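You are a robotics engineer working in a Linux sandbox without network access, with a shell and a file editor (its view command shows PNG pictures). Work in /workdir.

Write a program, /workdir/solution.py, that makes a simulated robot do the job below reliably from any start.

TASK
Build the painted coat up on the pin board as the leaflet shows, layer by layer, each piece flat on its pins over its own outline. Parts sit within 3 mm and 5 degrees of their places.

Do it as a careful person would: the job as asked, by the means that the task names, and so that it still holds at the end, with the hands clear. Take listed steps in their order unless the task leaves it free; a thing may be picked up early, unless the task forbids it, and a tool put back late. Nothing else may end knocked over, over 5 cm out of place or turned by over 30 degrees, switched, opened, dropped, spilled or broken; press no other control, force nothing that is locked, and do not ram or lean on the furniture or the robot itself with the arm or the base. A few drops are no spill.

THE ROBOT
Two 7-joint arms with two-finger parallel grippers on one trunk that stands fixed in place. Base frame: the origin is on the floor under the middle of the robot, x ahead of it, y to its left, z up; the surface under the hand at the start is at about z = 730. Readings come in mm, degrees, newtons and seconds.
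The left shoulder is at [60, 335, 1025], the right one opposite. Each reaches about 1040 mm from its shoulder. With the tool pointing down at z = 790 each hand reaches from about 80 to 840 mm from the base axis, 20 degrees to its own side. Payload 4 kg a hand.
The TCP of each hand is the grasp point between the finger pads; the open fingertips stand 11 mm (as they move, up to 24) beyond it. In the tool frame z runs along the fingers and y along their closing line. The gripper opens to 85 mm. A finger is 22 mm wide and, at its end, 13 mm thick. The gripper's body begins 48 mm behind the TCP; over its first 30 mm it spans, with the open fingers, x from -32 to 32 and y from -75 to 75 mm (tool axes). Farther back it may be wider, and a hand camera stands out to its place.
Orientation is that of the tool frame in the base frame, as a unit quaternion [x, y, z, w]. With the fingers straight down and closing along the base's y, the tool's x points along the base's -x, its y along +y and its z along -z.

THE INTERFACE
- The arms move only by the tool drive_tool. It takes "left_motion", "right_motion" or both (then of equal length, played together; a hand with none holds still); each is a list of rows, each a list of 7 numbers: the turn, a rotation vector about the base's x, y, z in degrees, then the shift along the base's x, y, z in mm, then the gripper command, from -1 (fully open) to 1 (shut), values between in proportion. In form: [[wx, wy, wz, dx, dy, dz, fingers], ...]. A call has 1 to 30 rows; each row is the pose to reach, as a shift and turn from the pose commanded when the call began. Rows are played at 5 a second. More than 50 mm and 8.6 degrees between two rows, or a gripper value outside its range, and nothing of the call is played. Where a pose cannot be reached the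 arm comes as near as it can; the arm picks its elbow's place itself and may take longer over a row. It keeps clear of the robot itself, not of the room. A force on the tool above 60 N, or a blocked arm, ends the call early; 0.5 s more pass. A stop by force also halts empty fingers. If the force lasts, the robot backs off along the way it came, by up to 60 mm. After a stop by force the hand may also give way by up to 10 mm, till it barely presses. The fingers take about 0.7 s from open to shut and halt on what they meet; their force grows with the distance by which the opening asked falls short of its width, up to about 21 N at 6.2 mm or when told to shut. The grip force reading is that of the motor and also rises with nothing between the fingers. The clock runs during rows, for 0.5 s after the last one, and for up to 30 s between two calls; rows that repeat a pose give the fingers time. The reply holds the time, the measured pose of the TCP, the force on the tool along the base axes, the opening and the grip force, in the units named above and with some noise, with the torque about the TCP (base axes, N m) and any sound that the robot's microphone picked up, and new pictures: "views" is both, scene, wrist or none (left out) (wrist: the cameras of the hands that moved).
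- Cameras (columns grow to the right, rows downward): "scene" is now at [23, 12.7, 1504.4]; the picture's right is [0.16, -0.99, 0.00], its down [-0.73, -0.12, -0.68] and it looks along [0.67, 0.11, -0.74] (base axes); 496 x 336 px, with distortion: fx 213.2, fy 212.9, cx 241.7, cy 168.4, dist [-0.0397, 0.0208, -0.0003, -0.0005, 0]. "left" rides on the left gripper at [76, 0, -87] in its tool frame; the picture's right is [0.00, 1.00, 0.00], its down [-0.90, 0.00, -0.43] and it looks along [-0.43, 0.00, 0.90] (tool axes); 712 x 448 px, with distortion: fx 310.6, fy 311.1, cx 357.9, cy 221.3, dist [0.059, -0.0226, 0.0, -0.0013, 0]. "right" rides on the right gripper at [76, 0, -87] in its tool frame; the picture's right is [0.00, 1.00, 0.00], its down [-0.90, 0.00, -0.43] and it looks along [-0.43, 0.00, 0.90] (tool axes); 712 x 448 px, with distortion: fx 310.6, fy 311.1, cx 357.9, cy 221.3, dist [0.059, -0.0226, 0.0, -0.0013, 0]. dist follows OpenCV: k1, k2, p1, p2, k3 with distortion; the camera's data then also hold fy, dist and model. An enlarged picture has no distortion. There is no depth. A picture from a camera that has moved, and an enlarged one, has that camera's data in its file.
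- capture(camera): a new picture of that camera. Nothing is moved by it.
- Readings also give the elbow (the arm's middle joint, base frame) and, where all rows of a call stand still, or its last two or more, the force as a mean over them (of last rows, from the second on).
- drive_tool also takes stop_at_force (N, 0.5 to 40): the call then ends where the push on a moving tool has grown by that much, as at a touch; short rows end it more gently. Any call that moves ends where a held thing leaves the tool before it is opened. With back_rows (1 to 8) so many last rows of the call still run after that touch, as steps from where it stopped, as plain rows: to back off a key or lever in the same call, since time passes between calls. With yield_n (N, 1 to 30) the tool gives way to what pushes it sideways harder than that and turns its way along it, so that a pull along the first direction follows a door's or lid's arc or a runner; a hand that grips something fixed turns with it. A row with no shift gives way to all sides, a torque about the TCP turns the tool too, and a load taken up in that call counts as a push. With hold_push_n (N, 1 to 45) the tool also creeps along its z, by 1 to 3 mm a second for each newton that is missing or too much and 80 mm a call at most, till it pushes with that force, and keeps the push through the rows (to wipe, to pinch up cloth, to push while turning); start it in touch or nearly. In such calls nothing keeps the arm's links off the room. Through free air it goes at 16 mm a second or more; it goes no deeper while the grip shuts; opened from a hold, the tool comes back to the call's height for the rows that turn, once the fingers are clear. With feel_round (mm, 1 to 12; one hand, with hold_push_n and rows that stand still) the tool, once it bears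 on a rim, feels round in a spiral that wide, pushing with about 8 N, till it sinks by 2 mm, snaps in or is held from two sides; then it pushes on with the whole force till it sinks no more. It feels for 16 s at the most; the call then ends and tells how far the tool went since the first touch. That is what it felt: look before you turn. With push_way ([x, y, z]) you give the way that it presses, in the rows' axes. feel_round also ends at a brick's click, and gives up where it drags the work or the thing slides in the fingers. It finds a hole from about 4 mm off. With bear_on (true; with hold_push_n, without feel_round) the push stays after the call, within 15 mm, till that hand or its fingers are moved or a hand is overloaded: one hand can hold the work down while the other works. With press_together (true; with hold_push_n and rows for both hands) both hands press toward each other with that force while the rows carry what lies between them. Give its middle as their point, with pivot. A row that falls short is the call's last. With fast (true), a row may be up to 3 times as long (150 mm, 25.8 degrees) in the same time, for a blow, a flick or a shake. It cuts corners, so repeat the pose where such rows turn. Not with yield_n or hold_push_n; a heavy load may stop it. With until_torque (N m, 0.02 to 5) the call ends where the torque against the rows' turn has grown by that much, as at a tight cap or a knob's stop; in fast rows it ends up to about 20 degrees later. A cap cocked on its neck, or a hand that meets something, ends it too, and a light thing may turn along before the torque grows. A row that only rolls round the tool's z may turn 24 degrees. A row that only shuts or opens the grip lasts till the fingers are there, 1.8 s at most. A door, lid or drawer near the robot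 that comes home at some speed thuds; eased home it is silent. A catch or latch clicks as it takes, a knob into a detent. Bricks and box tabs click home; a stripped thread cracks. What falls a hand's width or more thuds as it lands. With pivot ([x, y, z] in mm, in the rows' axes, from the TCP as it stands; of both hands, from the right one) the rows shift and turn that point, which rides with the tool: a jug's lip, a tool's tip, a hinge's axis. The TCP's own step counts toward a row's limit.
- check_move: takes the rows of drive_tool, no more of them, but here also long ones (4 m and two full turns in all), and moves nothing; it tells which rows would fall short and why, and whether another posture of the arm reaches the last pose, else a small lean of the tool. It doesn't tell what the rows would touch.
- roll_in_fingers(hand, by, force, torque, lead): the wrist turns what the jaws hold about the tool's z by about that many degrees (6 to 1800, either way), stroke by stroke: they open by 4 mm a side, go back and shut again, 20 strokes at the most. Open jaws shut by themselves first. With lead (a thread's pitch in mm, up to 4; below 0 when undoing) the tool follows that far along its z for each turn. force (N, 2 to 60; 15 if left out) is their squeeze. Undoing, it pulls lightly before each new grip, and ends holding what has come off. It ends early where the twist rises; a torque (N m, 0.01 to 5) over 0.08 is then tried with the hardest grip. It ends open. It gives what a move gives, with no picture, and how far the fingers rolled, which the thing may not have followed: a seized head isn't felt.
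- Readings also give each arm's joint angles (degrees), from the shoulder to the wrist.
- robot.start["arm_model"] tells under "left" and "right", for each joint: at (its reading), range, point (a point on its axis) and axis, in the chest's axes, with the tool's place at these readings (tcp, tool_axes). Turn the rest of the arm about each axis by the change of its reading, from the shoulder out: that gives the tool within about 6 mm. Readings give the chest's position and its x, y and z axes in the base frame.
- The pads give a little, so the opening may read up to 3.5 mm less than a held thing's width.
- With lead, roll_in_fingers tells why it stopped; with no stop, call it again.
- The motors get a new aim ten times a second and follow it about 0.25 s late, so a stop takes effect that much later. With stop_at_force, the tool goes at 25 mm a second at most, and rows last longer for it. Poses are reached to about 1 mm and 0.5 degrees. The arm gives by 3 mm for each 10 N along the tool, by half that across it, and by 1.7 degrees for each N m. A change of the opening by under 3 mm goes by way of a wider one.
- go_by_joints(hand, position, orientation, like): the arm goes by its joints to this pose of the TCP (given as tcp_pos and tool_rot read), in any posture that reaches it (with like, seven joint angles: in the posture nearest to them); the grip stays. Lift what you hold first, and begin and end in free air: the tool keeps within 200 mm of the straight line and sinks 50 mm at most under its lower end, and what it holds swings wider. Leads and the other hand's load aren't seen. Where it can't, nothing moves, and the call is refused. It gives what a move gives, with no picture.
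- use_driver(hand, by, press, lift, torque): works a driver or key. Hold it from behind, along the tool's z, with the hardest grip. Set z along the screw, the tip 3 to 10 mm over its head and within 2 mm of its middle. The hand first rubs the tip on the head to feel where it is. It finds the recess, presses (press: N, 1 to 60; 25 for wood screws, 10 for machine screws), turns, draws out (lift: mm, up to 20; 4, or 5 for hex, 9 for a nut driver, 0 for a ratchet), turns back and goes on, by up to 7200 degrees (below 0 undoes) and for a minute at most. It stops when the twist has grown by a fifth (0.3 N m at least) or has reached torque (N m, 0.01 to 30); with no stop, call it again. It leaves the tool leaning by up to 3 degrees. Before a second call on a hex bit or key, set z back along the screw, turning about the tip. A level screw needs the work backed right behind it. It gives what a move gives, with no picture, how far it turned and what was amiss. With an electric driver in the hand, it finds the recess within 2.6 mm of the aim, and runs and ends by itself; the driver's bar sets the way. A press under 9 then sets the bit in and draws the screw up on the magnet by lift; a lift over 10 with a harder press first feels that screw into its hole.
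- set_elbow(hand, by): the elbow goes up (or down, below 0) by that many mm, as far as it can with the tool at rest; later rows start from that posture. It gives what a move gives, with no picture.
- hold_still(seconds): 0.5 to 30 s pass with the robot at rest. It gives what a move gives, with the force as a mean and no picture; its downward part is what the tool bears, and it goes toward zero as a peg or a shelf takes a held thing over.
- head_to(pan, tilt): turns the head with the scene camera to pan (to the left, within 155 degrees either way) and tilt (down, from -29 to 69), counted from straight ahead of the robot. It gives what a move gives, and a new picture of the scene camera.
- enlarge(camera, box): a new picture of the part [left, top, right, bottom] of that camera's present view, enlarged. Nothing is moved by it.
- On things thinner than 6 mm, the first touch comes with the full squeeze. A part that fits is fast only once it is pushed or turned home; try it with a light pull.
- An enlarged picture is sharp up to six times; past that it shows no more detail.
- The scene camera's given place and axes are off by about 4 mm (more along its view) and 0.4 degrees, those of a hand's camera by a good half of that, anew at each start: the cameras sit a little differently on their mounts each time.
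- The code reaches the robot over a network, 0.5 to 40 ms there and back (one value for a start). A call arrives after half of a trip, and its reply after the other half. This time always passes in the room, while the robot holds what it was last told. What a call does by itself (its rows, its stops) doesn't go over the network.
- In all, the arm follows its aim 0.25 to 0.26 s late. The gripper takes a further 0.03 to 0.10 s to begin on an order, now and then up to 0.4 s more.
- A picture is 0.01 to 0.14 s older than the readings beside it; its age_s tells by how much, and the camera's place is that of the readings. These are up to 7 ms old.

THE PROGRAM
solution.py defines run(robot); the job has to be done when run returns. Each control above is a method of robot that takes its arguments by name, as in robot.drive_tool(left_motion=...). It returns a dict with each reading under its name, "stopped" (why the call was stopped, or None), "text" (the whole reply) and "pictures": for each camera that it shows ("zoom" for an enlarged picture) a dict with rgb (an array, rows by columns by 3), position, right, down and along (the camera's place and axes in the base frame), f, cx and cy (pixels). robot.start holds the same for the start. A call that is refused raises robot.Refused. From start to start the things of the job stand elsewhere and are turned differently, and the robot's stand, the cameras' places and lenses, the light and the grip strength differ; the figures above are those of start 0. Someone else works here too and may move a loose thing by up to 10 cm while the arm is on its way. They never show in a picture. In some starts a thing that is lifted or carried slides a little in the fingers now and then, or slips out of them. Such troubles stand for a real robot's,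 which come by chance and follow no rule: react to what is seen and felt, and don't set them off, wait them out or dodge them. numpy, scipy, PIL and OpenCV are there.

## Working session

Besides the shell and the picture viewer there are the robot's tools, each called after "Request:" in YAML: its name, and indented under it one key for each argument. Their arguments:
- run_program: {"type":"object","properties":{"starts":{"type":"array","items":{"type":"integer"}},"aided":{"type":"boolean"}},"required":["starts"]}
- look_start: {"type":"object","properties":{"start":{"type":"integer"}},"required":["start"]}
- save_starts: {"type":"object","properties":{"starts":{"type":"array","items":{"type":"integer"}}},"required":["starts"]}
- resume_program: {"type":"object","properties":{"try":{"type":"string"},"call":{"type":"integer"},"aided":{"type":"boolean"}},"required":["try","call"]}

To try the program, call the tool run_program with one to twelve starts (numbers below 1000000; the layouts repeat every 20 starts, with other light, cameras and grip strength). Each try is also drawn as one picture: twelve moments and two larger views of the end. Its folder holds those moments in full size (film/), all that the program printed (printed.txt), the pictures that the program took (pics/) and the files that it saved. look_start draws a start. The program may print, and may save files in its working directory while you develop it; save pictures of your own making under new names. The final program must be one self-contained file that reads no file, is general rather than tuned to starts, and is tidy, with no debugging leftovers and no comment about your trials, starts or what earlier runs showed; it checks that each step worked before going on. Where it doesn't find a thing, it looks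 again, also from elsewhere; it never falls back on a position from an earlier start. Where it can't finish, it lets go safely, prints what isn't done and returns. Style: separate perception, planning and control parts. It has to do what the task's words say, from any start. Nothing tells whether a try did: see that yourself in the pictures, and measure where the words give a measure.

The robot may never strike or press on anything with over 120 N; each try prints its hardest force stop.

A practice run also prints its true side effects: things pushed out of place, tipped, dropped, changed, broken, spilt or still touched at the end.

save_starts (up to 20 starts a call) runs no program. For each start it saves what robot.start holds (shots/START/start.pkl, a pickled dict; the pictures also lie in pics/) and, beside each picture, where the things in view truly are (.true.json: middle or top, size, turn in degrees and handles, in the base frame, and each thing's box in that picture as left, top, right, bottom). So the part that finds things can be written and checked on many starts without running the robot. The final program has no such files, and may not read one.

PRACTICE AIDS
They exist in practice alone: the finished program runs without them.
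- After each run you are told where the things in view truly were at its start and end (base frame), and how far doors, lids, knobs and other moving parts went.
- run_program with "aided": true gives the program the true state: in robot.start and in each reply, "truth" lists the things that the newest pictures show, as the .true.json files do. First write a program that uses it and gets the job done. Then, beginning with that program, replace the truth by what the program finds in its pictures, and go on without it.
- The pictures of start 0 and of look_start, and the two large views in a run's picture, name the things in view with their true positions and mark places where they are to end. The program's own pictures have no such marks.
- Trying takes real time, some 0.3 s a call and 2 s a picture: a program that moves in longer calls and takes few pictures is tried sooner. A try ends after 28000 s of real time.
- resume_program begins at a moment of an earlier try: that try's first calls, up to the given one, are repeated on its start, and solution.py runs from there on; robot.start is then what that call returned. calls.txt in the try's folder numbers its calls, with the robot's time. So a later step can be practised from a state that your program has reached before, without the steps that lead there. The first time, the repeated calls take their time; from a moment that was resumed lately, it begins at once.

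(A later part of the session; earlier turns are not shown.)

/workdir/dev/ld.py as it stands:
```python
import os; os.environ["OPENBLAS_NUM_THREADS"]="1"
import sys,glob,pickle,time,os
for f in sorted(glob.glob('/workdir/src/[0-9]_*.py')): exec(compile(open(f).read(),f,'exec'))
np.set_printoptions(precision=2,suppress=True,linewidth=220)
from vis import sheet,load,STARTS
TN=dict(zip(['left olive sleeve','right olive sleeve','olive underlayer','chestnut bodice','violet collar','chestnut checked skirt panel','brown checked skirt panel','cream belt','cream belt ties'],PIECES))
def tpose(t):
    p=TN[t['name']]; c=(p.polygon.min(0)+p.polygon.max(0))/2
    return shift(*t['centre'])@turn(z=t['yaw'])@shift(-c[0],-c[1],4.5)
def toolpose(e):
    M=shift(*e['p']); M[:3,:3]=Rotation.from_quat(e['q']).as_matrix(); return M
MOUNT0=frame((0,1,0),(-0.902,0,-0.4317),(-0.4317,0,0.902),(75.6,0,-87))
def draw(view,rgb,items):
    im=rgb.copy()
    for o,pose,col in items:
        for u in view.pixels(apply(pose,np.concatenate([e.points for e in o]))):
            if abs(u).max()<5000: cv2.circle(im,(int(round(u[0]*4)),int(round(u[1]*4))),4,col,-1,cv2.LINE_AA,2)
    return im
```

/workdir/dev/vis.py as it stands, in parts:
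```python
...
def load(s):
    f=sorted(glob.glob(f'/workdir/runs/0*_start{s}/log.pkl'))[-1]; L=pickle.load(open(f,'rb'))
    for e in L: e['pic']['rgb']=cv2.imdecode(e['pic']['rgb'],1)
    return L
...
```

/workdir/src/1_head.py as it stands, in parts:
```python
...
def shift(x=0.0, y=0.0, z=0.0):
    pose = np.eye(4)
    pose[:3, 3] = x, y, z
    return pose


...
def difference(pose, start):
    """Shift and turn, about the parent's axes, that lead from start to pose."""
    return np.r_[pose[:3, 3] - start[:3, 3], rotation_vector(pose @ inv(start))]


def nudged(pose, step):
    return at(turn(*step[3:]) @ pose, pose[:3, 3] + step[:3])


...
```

```bash
cd /workdir/dev; cat > r1.py <<'EOF'
from ld import *
st,REC=pickle.load(open(sys.argv[1]+'/rec.pkl','rb'))
def tp(e,h): 
    M=shift(*e[h+'_tcp_pos']); M[:3,:3]=Rotation.from_quat(e[h+'_tool_rot']).as_matrix(); return M
cmd={h:tp(st,h) for h in('left','right')}; q0=None
for i,(n,k,e) in enumerate(REC):
    if n!='drive_tool': continue
    for h in cmd:
        if h+'_motion' in k:
            r=np.array(k[h+'_motion'][-1]); cmd[h]=nudged(cmd[h],np.r_[r[3:6],r[:3]])
            if e['stopped']: cmd[h]=tp(e,h)
            q=np.array(e[h+'_joint angles'])
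            if int(sys.argv[2])<=i<int(sys.argv[3]): print(i+1,h[0],len(k[h+'_motion']),'row',np.r_[r[3:6],r[:3]],'err',difference(tp(e,h),cmd[h]),'dq',(q-q0).round(1),e[h+'_ft_force'])
            q0=q
print(REC[80][2]['text'] if REC[80][0]=='drive_tool' else REC[79][2]['text'])
EOF
python r1.py ../runs/011_start20 36 85 | cut -c1-230
```

```text
38 l 13 row [ -1.01  -1.9  -51.69  -0.12  -0.32   0.14] err [ 0.66 -1.6   0.16  0.19  0.26 -0.01] dq [-4.6  5.6 -7.   2.6 -7.1 -8.7  5.1] [-0.2, -0.4, -0.3]
39 l 1 row [ 0.49  2.3  -1.49 -0.25  0.   -0.12] err [ 0.37 -1.3  -0.56 -0.14  0.15  0.06] dq [-1.4  0.2 -0.9  0.  -0.5 -0.3  1.3] [0.0, 0.2, 0.5]
40 l 1 row [ 0.29 -0.3   0.71  0.33  0.12 -0.07] err [ 1.38 -1.29  0.13  0.    0.1   0.14] dq [ 0.9  0.   0.7 -0.1  0.4  0.1 -0.9] [0.3, -0.2, 0.5]
41 l 1 row [-1.01 -0.   -0.69 -0.14  0.05 -0.08] err [ 1.09 -0.99 -0.48  0.14  0.05  0.22] dq [-0.2  0.  -0.2  0.2 -0.1 -0.3  0.2] [-0.3, 0.6, -0.1]
42 l 1 row [ 0.29 -0.3   0.61 -0.14  0.05 -0.08] err [ 0.   -0.99  0.01  0.28  0.01  0.29] dq [ 0.1 -0.2  0.1  0.1  0.1  0.1 -0.1] [0.7, -0.5, 0.0]
43 l 1 row [ 1.09 -0.   -0.49 -0.14  0.05 -0.08] err [ 0.11 -0.59  0.7  -0.04 -0.11 -0.1 ] dq [-0.8  0.  -0.5 -0.2 -0.1  0.2  0.9] [-0.1, -1.0, -0.6]
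44 l 10 row [ -0.11  -0.4  -14.69   0.32   0.12   0.39] err [ 0.42  0.71 -0.01  0.1  -0.15  0.02] dq [-1.1  2.  -1.9  0.3 -1.9 -2.5  0.9] [0.1, 0.0, -0.2]
45 l 3 row [ 0.  0.  0. -0. -0. -0.] err [ 0.42  0.61  0.09  0.1  -0.15  0.02] dq [ 0.1  0.   0.1  0.   0.1  0.  -0.1] [0.3, -0.2, 0.9]
46 l 9 row [ 0.    0.   67.88 -0.   -0.   -0.  ] err [ 0.92  1.01  0.8   0.1  -0.15  0.02] dq [ 7.7 -8.  10.4 -2.5  8.8 11.3 -7.2] [0.2, -0.1, -1.0]
48 l 12 row [  87.18 -285.34   -0.69    0.37    0.31  -44.79] err [ 1.84 -2.25  0.3  -0.18 -0.15  0.17] dq [ 20.9  12.8 -12.8 -31.9   8.5  14.3  -2.7] [-0.2, -0.2, -0.5]
51 l 1 row [-1.35  3.02 -0.12  0.3  -0.26 -0.22] err [ 1.29 -2.97 -0.18  0.09  0.23  0.28] dq [ 0.4  0.   0.3  0.3  0.5  0.  -0.2] [-1.6, 0.2, -0.4]
52 l 1 row [ 0.55  0.72  0.48 -0.27 -0.38 -0.11] err [ 0.44 -2.39  0.24  0.36  0.04 -0.19] dq [ 0.7 -0.2  1.   0.7 -0.6 -0.5  1.1] [0.3, 0.0, 0.4]
53 l 1 row [ 0.85 -0.58 -0.42 -0.28  0.19  0.47] err [ 0.89 -2.12  0.26  0.18 -0.04 -0.08] dq [-0.4 -0.1 -0.2  0.1 -0.5 -0.2  0. ] [0.4, -0.6, 0.2]
54 l 1 row [-0.45 -0.28 -0.02  0.19  0.08 -0.1 ] err [ 1.24 -1.74  0.18 -0.01 -0.11 -0.1 ] dq [0. 0. 0. 0. 0. 0. 0.] [0.4, -0.2, 0.3]
55 l 1 row [-0.35 -0.38  0.08  0.19  0.08  0.01] err [ 0.19 -0.76  0.5   0.15  0.15 -0.1 ] dq [ 0.1  0.2  0.1 -0.4  0.3  0.7 -0.3] [0.8, 0.2, -0.5]
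56 l 10 row [  1.13  -0.87 -38.04  -0.16  -0.27   0.01] err [ 0.16 -0.39  0.05  0.07  0.31 -0.11] dq [-1.1  3.4 -1.9  1.5 -1.6 -5.   1.2] [-0.2, 0.1, -1.1]
57 l 1 row [ 0.04 -0.36 -3.04  0.07 -0.15  0.01] err [-0.37 -1.33  0.99  0.12 -0.   -0.12] dq [ 0.3  0.   0.   0.5 -0.1 -1.  -0.1] [0.2, -0.2, -0.2]
58 l 1 row [ 0.54  0.94 -0.94 -0.04  0.31  0.01] err [-0.11 -0.77  0.73  0.05  0.15 -0.13] dq [-0.5  0.3 -0.2 -0.4 -0.1  0.6  0.3] [-0.3, 0.2, -0.1]
59 l 1 row [-0.26 -0.56  0.26  0.07 -0.15  0.01] err [-0.84 -0.71  0.57 -0.03 -0.04 -0.14] dq [ 0.3 -0.2  0.1  0.4  0.1 -0.6 -0.2] [-0.9, 0.6, 0.0]
60 l 1 row [ 0.74 -0.06  0.16  0.07  0.19  0.01] err [ 0.22 -1.15  0.91  0.02  0.23 -0.15] dq [-0.3  0.3 -0.1 -0.8  0.   0.9  0. ] [-0.5, 0.1, -0.6]
61 l 1 row [-1.06  0.44 -0.34 -0.04 -0.27  0.01] err [-0.22 -0.29  1.16  0.06 -0.08 -0.16] dq [ 0.3 -0.4  0.1  0.9  0.  -0.9  0.1] [0.4, 0.7, -0.6]
64 l 1 row [ 0.64 -0.32 -0.35 -0.01  0.37 -0.19] err [-0.35  0.02  0.2   0.07  0.12  0.03] dq [-0.4  0.4 -0.2 -0.6  0.   0.6  0.1] [0.8, -0.5, -0.5]
65 l 1 row [ 0.14 -0.32  0.95 -0.01 -0.2  -0.2 ] err [-0.89 -0.86  0.65  0.08 -0.02 -0.12] dq [ 0.4 -0.3  0.   0.3  0.1 -0.4  0.1] [-0.7, -0.3, 0.8]
66 l 1 row [ 0.54  0.88 -0.45 -0.01  0.14  0.15] err [-0.23 -0.64  1.    0.09 -0.05 -0.15] dq [-0.3  0.1  0.  -0.2  0.   0.2  0. ] [0.8, 0.7, 0.0]
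67 l 1 row [-0.66 -0.22 -0.35 -0.01  0.03  0.03] err [-0.67 -0.42  1.05  0.1  -0.08 -0.18] dq [ 0.1 -0.1  0.   0.2  0.1 -0.1  0. ] [-0.6, 0.2, 0.2]
68 l 1 row [ 0.44 -0.22 -0.05 -0.01  0.03  0.03] err [-0.91 -0.21  1.2   0.11 -0.11 -0.22] dq [0. 0. 0. 0. 0. 0. 0.] [-0.5, -0.3, 0.3]
71 l 1 row [ 0.47 -0.87 -0.27 -0.13  0.04  0.08] err [-0.38 -0.24  1.07  0.24 -0.15 -0.3 ] dq [ 0.   0.2  0.  -0.3  0.   0.2 -0.1] [0.3, -0.2, -0.1]
72 l 1 row [-0.53  0.03  0.13 -0.13  0.04  0.08] err [-0.64 -0.46  0.54 -0.08 -0.2   0.07] dq [-0.4 -0.2 -0.3  0.3 -0.5 -0.4  0.1] [0.5, 0.0, 0.7]
73 l 1 row [ 0.27  0.23  0.53  0.33  0.05 -0.37] err [-0.41 -0.39  0.61  0.05 -0.24 -0.01] dq [ 0.4  0.2  0.3 -0.3  0.5  0.4 -0.1] [0.1, -0.2, -0.2]
74 l 1 row [-0.23 -0.07 -0.07 -0.13  0.04  0.08] err [-0.38 -0.12  0.48  0.18 -0.16 -0.1 ] dq [-0.1  0.   0.   0.   0.   0.   0. ] [-0.5, -0.4, -0.4]
75 l 1 row [-0.03 -0.27  0.13 -0.13 -0.07  0.08] err [-0.25 -1.05  0.56  0.31 -0.2  -0.18] dq [ 0.1  0.   0.  -0.1  0.   0.1 -0.1] [-0.6, 0.2, -0.1]
78 l 6 row [-0.33  1.42 -5.32 -0.08  0.07  0.07] err [-0.21 -0.57  0.57 -0.07 -0.28 -0.25] dq [-0.7  0.2 -0.7  0.7 -0.5 -1.2  0.8] [0.1, 0.9, -0.8]
79 l 5 row [-0.03 -0.47 -4.27  0.38  0.07  0.07] err [-0.79 -0.1   1.34 -0.22 -0.   -0.09] dq [ 0.   0.5  0.  -0.4 -0.1  0.3 -0.4] [-0.4, 0.4, -0.7]
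80 l 6 row [ 0.58 -0.47 -5.02  0.15 -0.27 -0.16] err [-0.46 -0.83  1.56  0.21 -0.07  0.07] dq [ 0.6  0.6  0.2  0.1  0.2 -0.7 -0.6] [-1.4, -1.4, 0.8]
82 l 3 row [ 0.  0.  0.  0. -0.  0.] err [-0.26 -0.73  1.26  0.21 -0.07  0.07] dq [-0.1  0.   0.  -0.1  0.   0.   0.1] [-0.2, 0.9, -0.6]
83 l 5 row [ 0.  0. 12.  0. -0.  0.] err [ 0.54 -0.53  1.76  0.09 -0.19  0.07] dq [ 0.2 -1.1  0.5 -0.4  0.7  1.4 -0.5] [-0.3, 0.1, 0.7]
84 l 3 row [ 0.    0.   43.66 -0.   -0.   -0.  ] err [-0.46 -2.13  1.5   0.21 -0.19  0.07] dq [ 1.6 -3.7  2.4 -1.6  1.3  5.6 -1.1] [-0.4, 1.1, 0.1]
t: 134.2
left_tcp_pos: [521.3, 74.0, 773.2]
left_tool_rot: [1.0, 0.005, 0.005, -0.009]
left_ft_force: [-1.4, -1.4, 0.8]
left_wrist_torque: [-0.03, 0.02, 0.01]
left_gripper_width: 44.1
left_grip_force: 17.6
left_joint angles: [44.4, 49.1, 25.1, 89.6, -24.5, 46.8, -10.7]
left_elbow: [294.9, 110.2, 1299.4]
right_tcp_pos: [377.7, -557.6, 980.8]
right_tool_rot: [0.954, -0.301, 0.003, -0.002]
right_ft_force: [0.2, -0.3, 0.7]
right_wrist_torque: [0.03, 0.03, 0.02]
right_gripper_width: 85.3
right_grip_force: 0.1
right_joint angles: [-63.6, 18.7, -36.2, 100.7, 11.9, 64.2, -11.3]
right_elbow: [114.8, -450.6, 1423.5]
left joints allow a turn about the tool's z of: [250.0, -190.0]
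chest position: [0.2, 0.0, 1024.7]
chest axes: [[1.0, 0.0, 0.0], [0.0, 1.0, 0.0], [0.0, 0.0, 1.0]]
head pan, tilt: [0.0, 55.1]
```

```bash
cd /workdir; cat > solution.py <<'EOF'
import numpy as np
from scipy.spatial.transform import Rotation as R
np.set_printoptions(precision=2,suppress=True,linewidth=220)
def run(robot):
    g=1-2*34.3/85
    p0=np.array(robot.start['left_tcp_pos']); r0=R.from_quat(robot.start['left_tool_rot']); q0=np.array(robot.start['left_joint angles']); c=np.zeros(3)
    for ax in (1,0,2):
        for d in [.2]*12+[-.2]*12:
            s=np.zeros(3); s[ax]=d; c+=s
            e=robot.drive_tool(left_motion=[[0,0,0,*s.tolist(),g]])
            print(c,np.array(e['left_tcp_pos'])-p0,(R.from_quat(e['left_tool_rot'])*r0.inv()).as_rotvec(degrees=True),np.array(e['left_joint angles'])-q0)
        print()
EOF
```

```text
(no output)
```

Request:
resume_program:
  try: "011_start20"
  call: 55

```text
start 20: the program ran to its end; ended at 166 s after 72 calls; force stops 0; side effects: coat sleeve l is still touched; picture: runs/012_start20/film.png
truly, at the start (base frame, mm): left olive sleeve middle [457.0, 379.0, 742.0], turned -45.0 degrees; right olive sleeve middle [520.0, 257.0, 742.0], turned -90.0 degrees; olive underlayer middle [520.0, 171.0, 742.0], turned -90.0 degrees; chestnut checked skirt panel middle [525.0, -90.0, 742.0], turned -91.0 degrees; brown checked skirt panel middle [624.0, -335.0, 741.0], turned 160.0 degrees; chestnut bodice middle [435.0, -359.0, 734.0], turned 162.0 degrees; violet collar middle [383.0, 17.0, 742.0], turned 77.0 degrees; cream belt ties middle [647.0, -103.0, 742.0], turned -40.0 degrees; cream belt middle [693.0, -181.0, 742.0], turned -86.0 degrees; pin board middle [530.0, 30.0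, 763.0], turned -90.0 degrees; coat work mat middle [540.0, 30.0, 734.0], turned -90.0 degrees
truly, at the end (base frame, mm): left olive sleeve middle [551.0, 73.0, 810.0], turned -90.0 degrees; right olive sleeve middle [520.0, 257.0, 742.0], turned -90.0 degrees; olive underlayer middle [520.0, 171.0, 742.0], turned -90.0 degrees; chestnut checked skirt panel middle [525.0, -90.0, 742.0], turned -91.0 degrees; brown checked skirt panel middle [624.0, -335.0, 741.0], turned 160.0 degrees; chestnut bodice middle [435.0, -359.0, 734.0], turned 162.0 degrees; violet collar middle [383.0, 17.0, 742.0], turned 77.0 degrees; cream belt ties middle [647.0, -103.0, 742.0], turned -40.0 degrees; cream belt middle [693.0, -181.0, 742.0], turned -86.0 degrees; pin board middle [530.0, 30.0, 763.0], turned -90.0 degrees; coat work mat middle [540.0, 30.0, 734.0], turned -90.0 degrees; coat leaflet middle [834.0, 1.0, 863.0], turned -92.0 degrees
[1.4 0.  0. ] [2.3 1.1 0.5] [0. 0. 0.] [-0.3  0.  -0.2 -0.3  0.2  0.1  0. ]
[1.2 0.  0. ] [1.1 0.2 0.2] [0. 0. 0.] [-0.2  0.  -0.2 -0.2  0.2  0.1 -0.1]
[1. 0. 0.] [1.2 0.2 0.4] [0. 0. 0.] [-0.2  0.  -0.2 -0.2  0.2  0.1 -0.1]
[0.8 0.  0. ] [1.1 0.2 0.3] [0. 0. 0.] [-0.2  0.  -0.2 -0.2  0.2  0.1 -0.1]
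[0.6 0.  0. ] [1.1 0.2 0.3] [0. 0. 0.] [-0.2  0.  -0.2 -0.2  0.2  0.1 -0.1]
[0.4 0.  0. ] [1.1 1.4 0.2] [0. 0. 0.] [-0.3 -0.1 -0.2 -0.1  0.2  0.   0. ]
[0.2 0.  0. ] [1.1 1.3 0.3] [0. 0. 0.] [-0.3 -0.1 -0.2 -0.1  0.2  0.   0. ]
[0. 0. 0.] [0.1 1.1 0.3] [0. 0. 0.] [-0.2 -0.2 -0.2  0.1  0.2 -0.1  0. ]

[0.  0.  0.2] [0.2 1.2 0.3] [0. 0. 0.] [-0.2 -0.2 -0.2  0.1  0.2 -0.1  0. ]
[0.  0.  0.4] [0.2 1.2 0.2] [0. 0. 0.] [-0.2 -0.1 -0.2  0.1  0.2 -0.1  0. ]
[0.  0.  0.6] [ 0.5  0.7 -0.2] [-0.    0.11  0.  ] [-0.2  0.  -0.2 -0.1  0.2  0.  -0.1]
[0.  0.  0.8] [0.6 0.5 0.3] [0. 0. 0.] [-0.2 -0.1 -0.2 -0.1  0.2  0.  -0.1]
[0. 0. 1.] [-0.3  0.4  0.2] [0. 0. 0.] [-0.1 -0.2 -0.2  0.1  0.2 -0.1 -0.1]
[0.  0.  1.2] [-0.3  0.5  0.1] [0. 0. 0.] [-0.1 -0.2 -0.2  0.1  0.2 -0.1 -0.1]
[0.  0.  1.4] [-0.3  0.5  0.1] [0. 0. 0.] [-0.1 -0.2 -0.2  0.1  0.2 -0.1 -0.1]
[0.  0.  1.6] [-0.1  0.6  1.1] [0. 0. 0.] [-0.1 -0.2 -0.2  0.1  0.2  0.  -0.1]
[0.  0.  1.8] [-0.2  0.6  1. ] [0. 0. 0.] [-0.1 -0.2 -0.2  0.1  0.2  0.  -0.1]
[0. 0. 2.] [-0.2  0.6  1. ] [0. 0. 0.] [-0.1 -0.2 -0.2  0.1  0.2  0.  -0.1]
[0.  0.  2.2] [-0.4  0.9  2. ] [0. 0. 0.] [-0.1 -0.3 -0.2  0.   0.3  0.1 -0.2]
[0.  0.  2.4] [-0.2 -0.6  1.9] [0. 0. 0.] [ 0.  -0.3 -0.2 -0.1  0.3  0.2 -0.3]
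[0.  0.  2.2] [-0.2 -0.5  1.8] [0. 0. 0.] [ 0.  -0.3 -0.2 -0.1  0.3  0.2 -0.3]
[0. 0. 2.] [-0.2 -0.5  1.9] [0. 0. 0.] [ 0.  -0.3 -0.2 -0.1  0.3  0.2 -0.3]
[0.  0.  1.8] [-0.3  0.8  1.9] [0. 0. 0.] [-0.1 -0.3 -0.2  0.   0.3  0.1 -0.2]
[0.  0.  1.6] [-0.3  0.7  1.9] [0. 0. 0.] [-0.1 -0.3 -0.2  0.   0.3  0.1 -0.2]
[0.  0.  1.4] [-0.4  0.7  0.6] [-0.    0.11  0.  ] [-0.1 -0.2 -0.3  0.1  0.2 -0.1 -0.1]
[0.  0.  1.2] [-0.3  0.7  0.7] [0. 0. 0.] [-0.1 -0.2 -0.3  0.1  0.2 -0.1 -0.1]
[0. 0. 1.] [-0.5  1.6  1.6] [0. 0. 0.] [-0.2 -0.4 -0.2  0.2  0.3  0.  -0.1]
[0.  0.  0.8] [-0.4  1.6  0.3] [-0.    0.11  0.  ] [-0.2 -0.3 -0.3  0.2  0.3 -0.1  0. ]
[0.  0.  0.6] [-0.4  0.5 -0.6] [0. 0. 0.] [-0.1 -0.1 -0.3  0.1  0.2 -0.2 -0.1]
[0.  0.  0.4] [ 0.6  1.5 -0.6] [0. 0. 0.] [-0.3 -0.1 -0.4  0.1  0.2 -0.2  0. ]
[0.  0.  0.2] [ 0.5  0.5 -0.6] [0. 0. 0.] [-0.2  0.  -0.4  0.   0.2 -0.2 -0.1]
[0. 0. 0.] [0.6 0.6 0.1] [0. 0. 0.] [-0.2 -0.1 -0.3  0.   0.3 -0.1 -0.1]
```

```bash
cd /workdir; head -42 runs/012_start20/printed.txt
```

```text
[0.  0.2 0. ] [-0.1  0.  -0.1] [0. 0. 0.] [0. 0. 0. 0. 0. 0. 0.]
[0.  0.4 0. ] [ 0.1  1.  -0.3] [0. 0. 0.] [-0.1 -0.1 -0.1  0.1  0.  -0.1  0.1]
[0.  0.6 0. ] [ 0.1  0.9 -0.2] [0. 0. 0.] [-0.1 -0.1 -0.1  0.1  0.  -0.1  0.1]
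[0.  0.8 0. ] [ 0.1  1.  -0.3] [0. 0. 0.] [-0.1 -0.1 -0.1  0.1  0.  -0.1  0.1]
[0. 1. 0.] [ 0.1  1.  -0.2] [0. 0. 0.] [-0.1 -0.1 -0.1  0.1  0.  -0.1  0.1]
[0.  1.2 0. ] [ 0.1  2.2 -0.3] [0. 0. 0.] [-0.2 -0.1 -0.1  0.2  0.  -0.2  0.2]
[0.  1.4 0. ] [-1.   2.  -0.3] [0. 0. 0.] [-0.1 -0.2 -0.1  0.4  0.  -0.3  0.2]
[0.  1.6 0. ] [-0.9  2.  -0.2] [0. 0. 0.] [-0.1 -0.2 -0.1  0.4  0.  -0.3  0.2]
[0.  1.8 0. ] [-0.9  2.  -0.3] [0. 0. 0.] [-0.1 -0.2 -0.1  0.4  0.  -0.3  0.2]
[0. 2. 0.] [-0.9  2.  -0.2] [0. 0. 0.] [-0.1 -0.2 -0.1  0.4  0.  -0.3  0.2]
[0.  2.2 0. ] [-0.9  3.2  0.5] [0. 0. 0.] [-0.2 -0.4 -0.1  0.5  0.1 -0.2  0.3]
[0.  2.4 0. ] [-0.9  3.   0.5] [0. 0. 0.] [-0.1 -0.4 -0.1  0.5  0.1 -0.2  0.3]
[0.  2.2 0. ] [ 0.   2.8 -0.5] [-0.    0.11  0.  ] [-0.3 -0.2 -0.1  0.3  0.  -0.2  0.3]
[0. 2. 0.] [ 0.   2.8 -0.5] [0. 0. 0.] [-0.2 -0.2 -0.1  0.3  0.  -0.3  0.3]
[0.  1.8 0. ] [ 0.   2.8 -0.4] [0. 0. 0.] [-0.2 -0.2 -0.1  0.3  0.  -0.3  0.3]
[0.  1.6 0. ] [ 0.1  1.7 -0.4] [0. 0. 0.] [-0.1 -0.1 -0.1  0.2  0.  -0.2  0.1]
[0.  1.4 0. ] [ 0.1  1.9 -0.5] [0. 0. 0.] [-0.2 -0.1 -0.1  0.2  0.  -0.2  0.2]
[0.  1.2 0. ] [ 0.2  1.8 -0.4] [0. 0. 0.] [-0.2 -0.1 -0.1  0.2  0.  -0.2  0.2]
[0. 1. 0.] [ 0.2  1.9 -0.4] [0. 0. 0.] [-0.2 -0.1 -0.1  0.2  0.  -0.2  0.2]
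[0.  0.8 0. ] [ 1.   1.6 -0.4] [-0.    0.11  0.  ] [-0.2  0.  -0.1  0.   0.  -0.1  0.2]
[0.  0.6 0. ] [1.1 0.7 0.4] [0. 0. 0.] [-0.1  0.  -0.1 -0.1  0.1  0.   0. ]
[0.  0.4 0. ] [-0.1  0.8  0.4] [0. 0. 0.] [-0.1 -0.1 -0.1  0.1  0.1 -0.1  0. ]
[0.  0.2 0. ] [0.  0.8 0.4] [0. 0. 0.] [-0.1 -0.1 -0.1  0.1  0.1 -0.1  0. ]
[0. 0. 0.] [-0.1  0.9  0.4] [0. 0. 0.] [-0.1 -0.1 -0.1  0.1  0.1 -0.1  0. ]

[0.2 0.  0. ] [1.1 0.8 0.3] [0. 0. 0.] [-0.2  0.  -0.1 -0.1  0.1  0.   0. ]
[0.4 0.  0. ] [1.  0.8 0.3] [0. 0. 0.] [-0.2  0.  -0.1 -0.1  0.1  0.   0. ]
[0.6 0.  0. ] [1.  0.8 0.3] [0. 0. 0.] [-0.2  0.  -0.1 -0.1  0.1  0.   0. ]
[0.8 0.  0. ] [ 0.8  0.8 -1. ] [-0.    0.11  0.  ] [-0.2  0.1 -0.2 -0.1  0.  -0.1  0.1]
[1. 0. 0.] [ 0.9  0.9 -0.9] [0. 0. 0.] [-0.2  0.1 -0.2 -0.1  0.  -0.1  0.1]
[1.2 0.  0. ] [ 1.6  0.4 -1.4] [-0.    0.11  0.  ] [-0.2  0.2 -0.2 -0.3  0.1  0.   0. ]
[1.4 0.  0. ] [ 1.8  0.2 -0.9] [0. 0. 0.] [-0.2  0.1 -0.2 -0.3  0.   0.   0. ]
[1.6 0.  0. ] [1.7 0.1 0.1] [0. 0. 0.] [-0.2  0.  -0.2 -0.3  0.1  0.1  0. ]
[1.8 0.  0. ] [1.6 0.2 0. ] [0. 0. 0.] [-0.2  0.1 -0.2 -0.3  0.1  0.1  0. ]
[2. 0. 0.] [2.8 1.1 0.2] [0. 0. 0.] [-0.4  0.1 -0.2 -0.4  0.1  0.2  0.1]
[2.2 0.  0. ] [2.6 1.1 0. ] [0. 0. 0.] [-0.4  0.1 -0.2 -0.4  0.1  0.2  0.1]
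[2.4 0.  0. ] [3.2 1.  1.3] [0. 0. 0.] [-0.4  0.  -0.2 -0.5  0.2  0.3  0.1]
[2.2 0.  0. ] [2.3 1.3 0.7] [0. 0. 0.] [-0.3  0.  -0.2 -0.3  0.1  0.2  0.1]
[2. 0. 0.] [2.  0.1 0.6] [0. 0. 0.] [-0.2  0.1 -0.2 -0.4  0.2  0.2 -0.1]
[1.8 0.  0. ] [2.2 1.3 0.4] [-0.    0.11  0.  ] [-0.4  0.  -0.2 -0.3  0.1  0.1  0.1]
[1.6 0.  0. ] [2.3 1.1 0.6] [0. 0. 0.] [-0.3  0.  -0.2 -0.3  0.2  0.1  0. ]
[1.4 0.  0. ] [2.3 1.1 0.5] [0. 0. 0.] [-0.3  0.  -0.2 -0.3  0.2  0.1  0. ]
```

```bash
cd /workdir/dev; cat > sh.py <<'EOF'
import sys,glob,cv2,numpy as np
run=glob.glob('/workdir/runs/%s*'%sys.argv[1])[0]; cols=int(sys.argv[2]); W=int(sys.argv[3]); ims=[]
for n in sys.argv[4:]:
    f=glob.glob(run+'/v%03d_*'%int(n))[0] if n.isdigit() else glob.glob(run+'/'+n)[0]; im=cv2.imread(f); s=min(W/im.shape[1],W*.8/im.shape[0]); im=cv2.resize(im,None,fx=s,fy=s,interpolation=cv2.INTER_AREA)
    c=np.zeros((int(W*.8)+1,W+1,3),np.uint8); c[:im.shape[0],:im.shape[1]]=im; cv2.putText(c,n,(4,18),0,.6,(0,255,255),2); ims.append(c)
while len(ims)%cols: ims.append(ims[0]*0)
cv2.imwrite('/workdir/dev/a.png',np.vstack([np.hstack(ims[i:i+cols]) for i in range(0,len(ims),cols)]))
EOF
python sh.py 011 2 700 6 7 36 38; python -c "
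import cv2,glob
for f in sorted(glob.glob('/workdir/runs/011_start20/v0*'))[:8]: print(f,cv2.imread(f).shape)"
```

```text
/workdir/runs/011_start20/v001_measure.jpg (449, 712, 3)
/workdir/runs/011_start20/v002_measure.jpg (449, 712, 3)
/workdir/runs/011_start20/v003_in_hand.jpg (449, 712, 3)
/workdir/runs/011_start20/v004_in_hand.jpg (449, 712, 3)
/workdir/runs/011_start20/v005_board.jpg (449, 712, 3)
/workdir/runs/011_start20/v006_in_hand.jpg (449, 712, 3)
/workdir/runs/011_start20/v007_board.jpg (449, 712, 3)
/workdir/runs/011_start20/v008_in_hand.jpg (449, 712, 3)
```

View /workdir/dev/a.png

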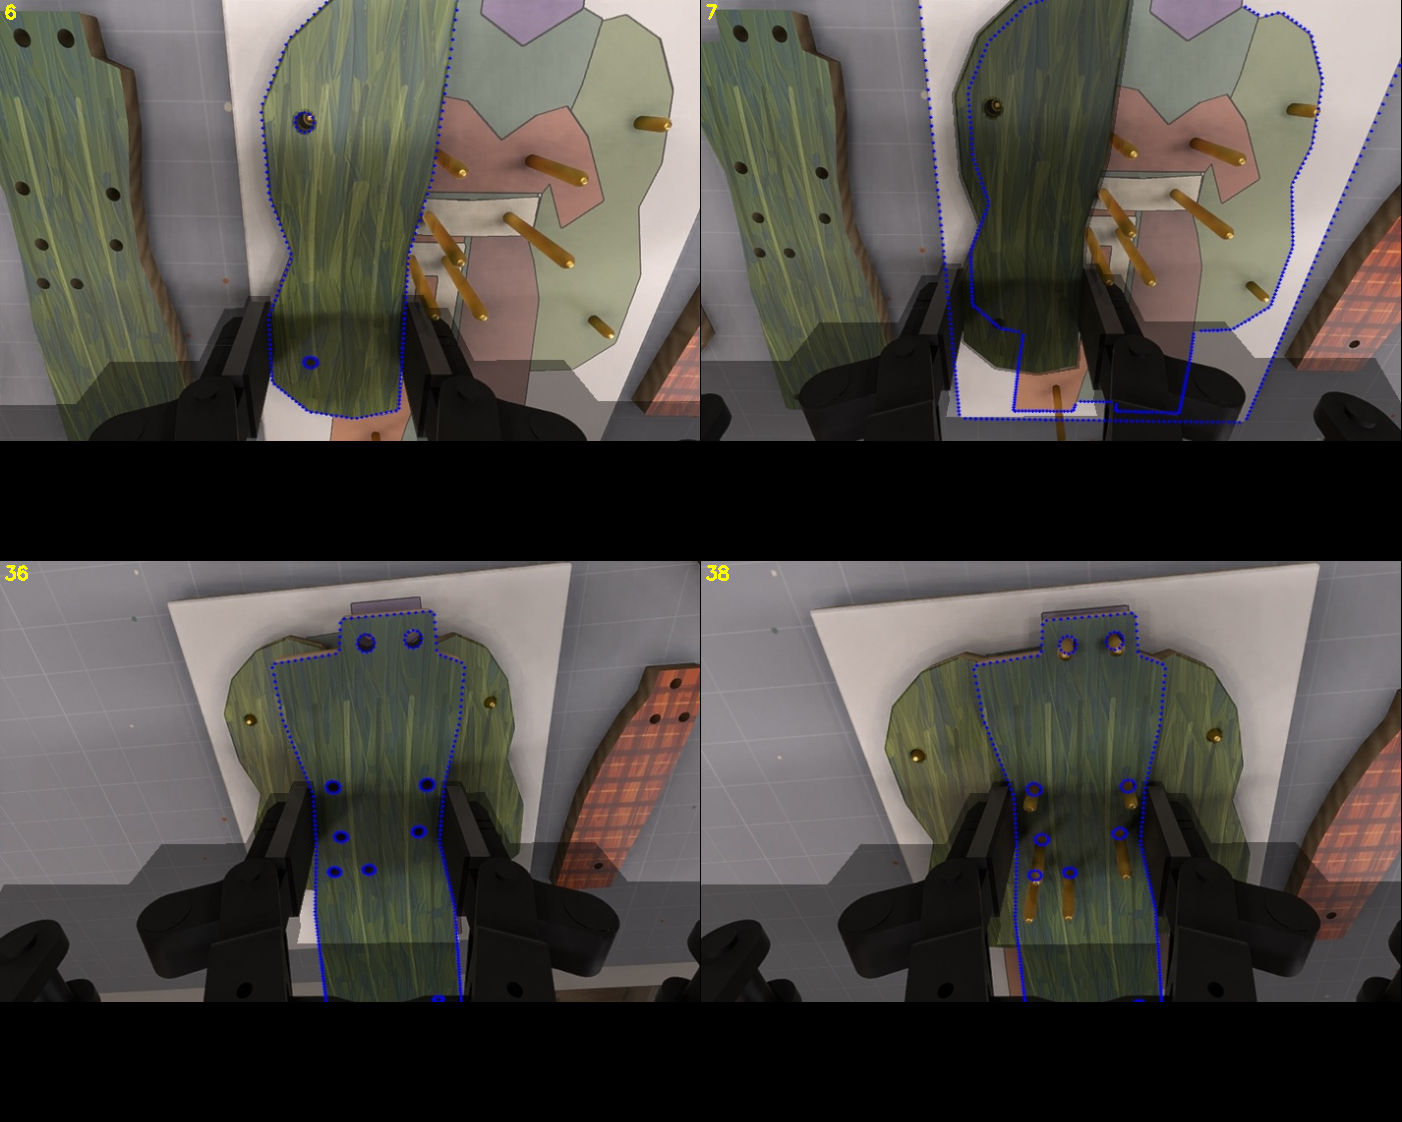

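```bash
cd /workdir; cat > solution.py <<'EOF'
import numpy as np
from scipy.spatial.transform import Rotation as R
np.set_printoptions(precision=2,suppress=True,linewidth=220)
def run(robot):
    g=1-2*34.3/85; rng=np.random.default_rng(0)
    p0=np.array(robot.start['left_tcp_pos']); r0=R.from_quat(robot.start['left_tool_rot']); c=np.zeros(6); out=[]
    for mode,kw,ramp,hold in [('one',{},1,0),('hold',{},1,5),('ramp',{},6,0),('guard',{'stop_at_force':8},6,0),('yield',{'yield_n':8},6,0),('z',{},3,0),('same',{},1,0)]:
        E=[]
        for k in range(30):
            n=np.r_[rng.uniform(-1,1,3),rng.uniform(-3,3,3)]
            if mode=='z': n=np.r_[0,0,0,0,0,k*1.0]
            if mode=='same': n=np.r_[0,0,0,0,0,(k%2)*10.]
            dr=(R.from_rotvec(n[:3],degrees=True)*R.from_rotvec(c[:3],degrees=True).inv()).as_rotvec(degrees=True); s=np.r_[dr,n[3:]-c[3:]]; c=n
            rows=[[*(s*(j+1)/ramp).tolist(),g] for j in range(ramp)]; rows+=rows[-1:]*hold
            e=robot.drive_tool(left_motion=rows,**kw)
            E.append(np.r_[np.array(e['left_tcp_pos'])-p0-c[3:],(R.from_quat(e['left_tool_rot'])*r0.inv()).as_rotvec(degrees=True)-c[:3]])
        E=np.array(E); print(mode,E.mean(0),E.std(0),np.ptp(E,axis=0))
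        if mode in('z','same'): print(E[:,:3].T)
EOF
```

```text
(no output)
```

Request:
resume_program:
  try: "011_start20"
  call: 55

```text
start 20: the program ran to its end; ended at 398 s after 210 calls; force stops 0; side effects: coat sleeve l is still touched; picture: runs/013_start20/film.png
truly, at the start (base frame, mm): left olive sleeve middle [457.0, 379.0, 742.0], turned -45.0 degrees; right olive sleeve middle [520.0, 257.0, 742.0], turned -90.0 degrees; olive underlayer middle [520.0, 171.0, 742.0], turned -90.0 degrees; chestnut checked skirt panel middle [525.0, -90.0, 742.0], turned -91.0 degrees; brown checked skirt panel middle [624.0, -335.0, 741.0], turned 160.0 degrees; chestnut bodice middle [435.0, -359.0, 734.0], turned 162.0 degrees; violet collar middle [383.0, 17.0, 742.0], turned 77.0 degrees; cream belt ties middle [647.0, -103.0, 742.0], turned -40.0 degrees; cream belt middle [693.0, -181.0, 742.0], turned -86.0 degrees; pin board middle [530.0, 30.0, 763.0], turned -90.0 degrees; coat work mat middle [540.0, 30.0, 734.0], turned -90.0 degrees
truly, at the end (base frame, mm): left olive sleeve middle [549.0, 74.0, 818.0], turned -90.0 degrees; right olive sleeve middle [520.0, 257.0, 742.0], turned -90.0 degrees; olive underlayer middle [520.0, 171.0, 742.0], turned -90.0 degrees; chestnut checked skirt panel middle [525.0, -90.0, 742.0], turned -91.0 degrees; brown checked skirt panel middle [624.0, -335.0, 741.0], turned 160.0 degrees; chestnut bodice middle [435.0, -359.0, 734.0], turned 162.0 degrees; violet collar middle [383.0, 17.0, 742.0], turned 77.0 degrees; cream belt ties middle [647.0, -103.0, 742.0], turned -40.0 degrees; cream belt middle [693.0, -181.0, 742.0], turned -86.0 degrees; pin board middle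 [530.0, 30.0, 763.0], turned -90.0 degrees; coat work mat middle [540.0, 30.0, 734.0], turned -90.0 degrees; coat leaflet middle [834.0, 1.0, 863.0], turned -92.0 degrees
one [-0.18  0.6  -0.09 -0.08  0.1   0.2 ] [0.59 0.47 0.44 0.12 0.1  0.18] [2.52 1.8  2.21 0.47 0.46 0.61]
hold [-0.16  0.85 -0.07 -0.07  0.11  0.22] [0.47 0.51 0.66 0.12 0.15 0.16] [2.14 2.19 2.51 0.48 0.57 0.66]
ramp [-0.33  0.96 -0.18 -0.05  0.19  0.12] [0.47 0.55 0.52 0.12 0.17 0.17] [1.98 2.66 2.08 0.44 0.58 0.64]
guard [-0.08  1.31 -0.05 -0.03  0.17  0.12] [0.54 0.51 0.52 0.15 0.15 0.16] [2.29 2.09 2.14 0.64 0.54 0.59]
yield [-0.98  0.61 -0.58 -0.    0.17  0.17] [0.36 0.31 0.3  0.14 0.13 0.14] [1.53 1.22 1.33 0.49 0.55 0.57]
z [-1.08  0.59 -0.36  0.17  0.1   0.23] [0.56 0.38 0.47 0.06 0.03 0.  ] [2.4  1.5  2.1  0.11 0.12 0.  ]
[[-1.3 -1.5 -1.3 -1.3 -1.2 -1.2 -1.3 -1.3 -1.2 -1.2 -1.2 -1.2 -1.2 -0.1 -0.3 -1.4 -1.4 -2.4 -1.2 -0.2 -0.4 -1.2 -2.5 -1.2 -0.2 -0.4 -0.7 -1.1 -1.  -0.2]
 [ 0.7  0.8  0.7  0.8  0.6  0.8  0.6  0.6  0.8  0.7  0.8  0.6  0.9  1.   1.1  0.8  0.7  0.6  0.8  0.8 -0.1  0.8 -0.2  0.7  0.9  0.8 -0.4 -0.2 -0.1  0.3]
 [-0.2 -0.5 -0.5 -0.7 -0.4  0.3  0.2 -0.9 -0.6 -0.7 -0.9  0.4  0.1  0.2 -1.2 -1.3 -0.4 -0.7 -0.4 -0.8  0.  -0.1  0.8 -0.6 -0.1 -0.2 -0.5 -0.1 -0.4 -0.5]]
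same [-0.79  0.82 -0.78  0.17  0.08  0.23] [0.55 0.75 0.67 0.06 0.05 0.  ] [2.1  2.9  2.5  0.12 0.12 0.  ]
[[ 0.4 -0.2  0.2  0.  -0.3 -1.1 -1.2 -1.4 -0.9 -1.6 -1.5 -0.1 -0.5 -1.  -0.8  0.1 -1.  -0.7 -0.8 -1.1 -0.6 -1.5 -1.7 -0.9 -0.7 -0.3 -1.  -1.4 -1.  -1.1]
 [ 1.   0.2  1.1 -0.2  0.7  1.6  1.6  1.9  1.3  1.4  0.8  0.8  1.4  0.5  0.3 -0.7 -1.   1.3  1.5  1.5  1.4  1.3  1.6  0.5  1.5  0.5 -0.5  0.3 -0.2  1.1]
 [-2.  -1.9 -1.4 -1.4 -1.4 -0.7 -0.4 -0.5 -0.5 -0.5 -0.2  0.5  0.1  0.  -0.2 -0.1 -1.3 -0.1  0.  -0.4 -1.4 -0.6 -1.6 -1.3 -1.4 -1.4 -1.2 -1.1 -1.2  0.1]]
```

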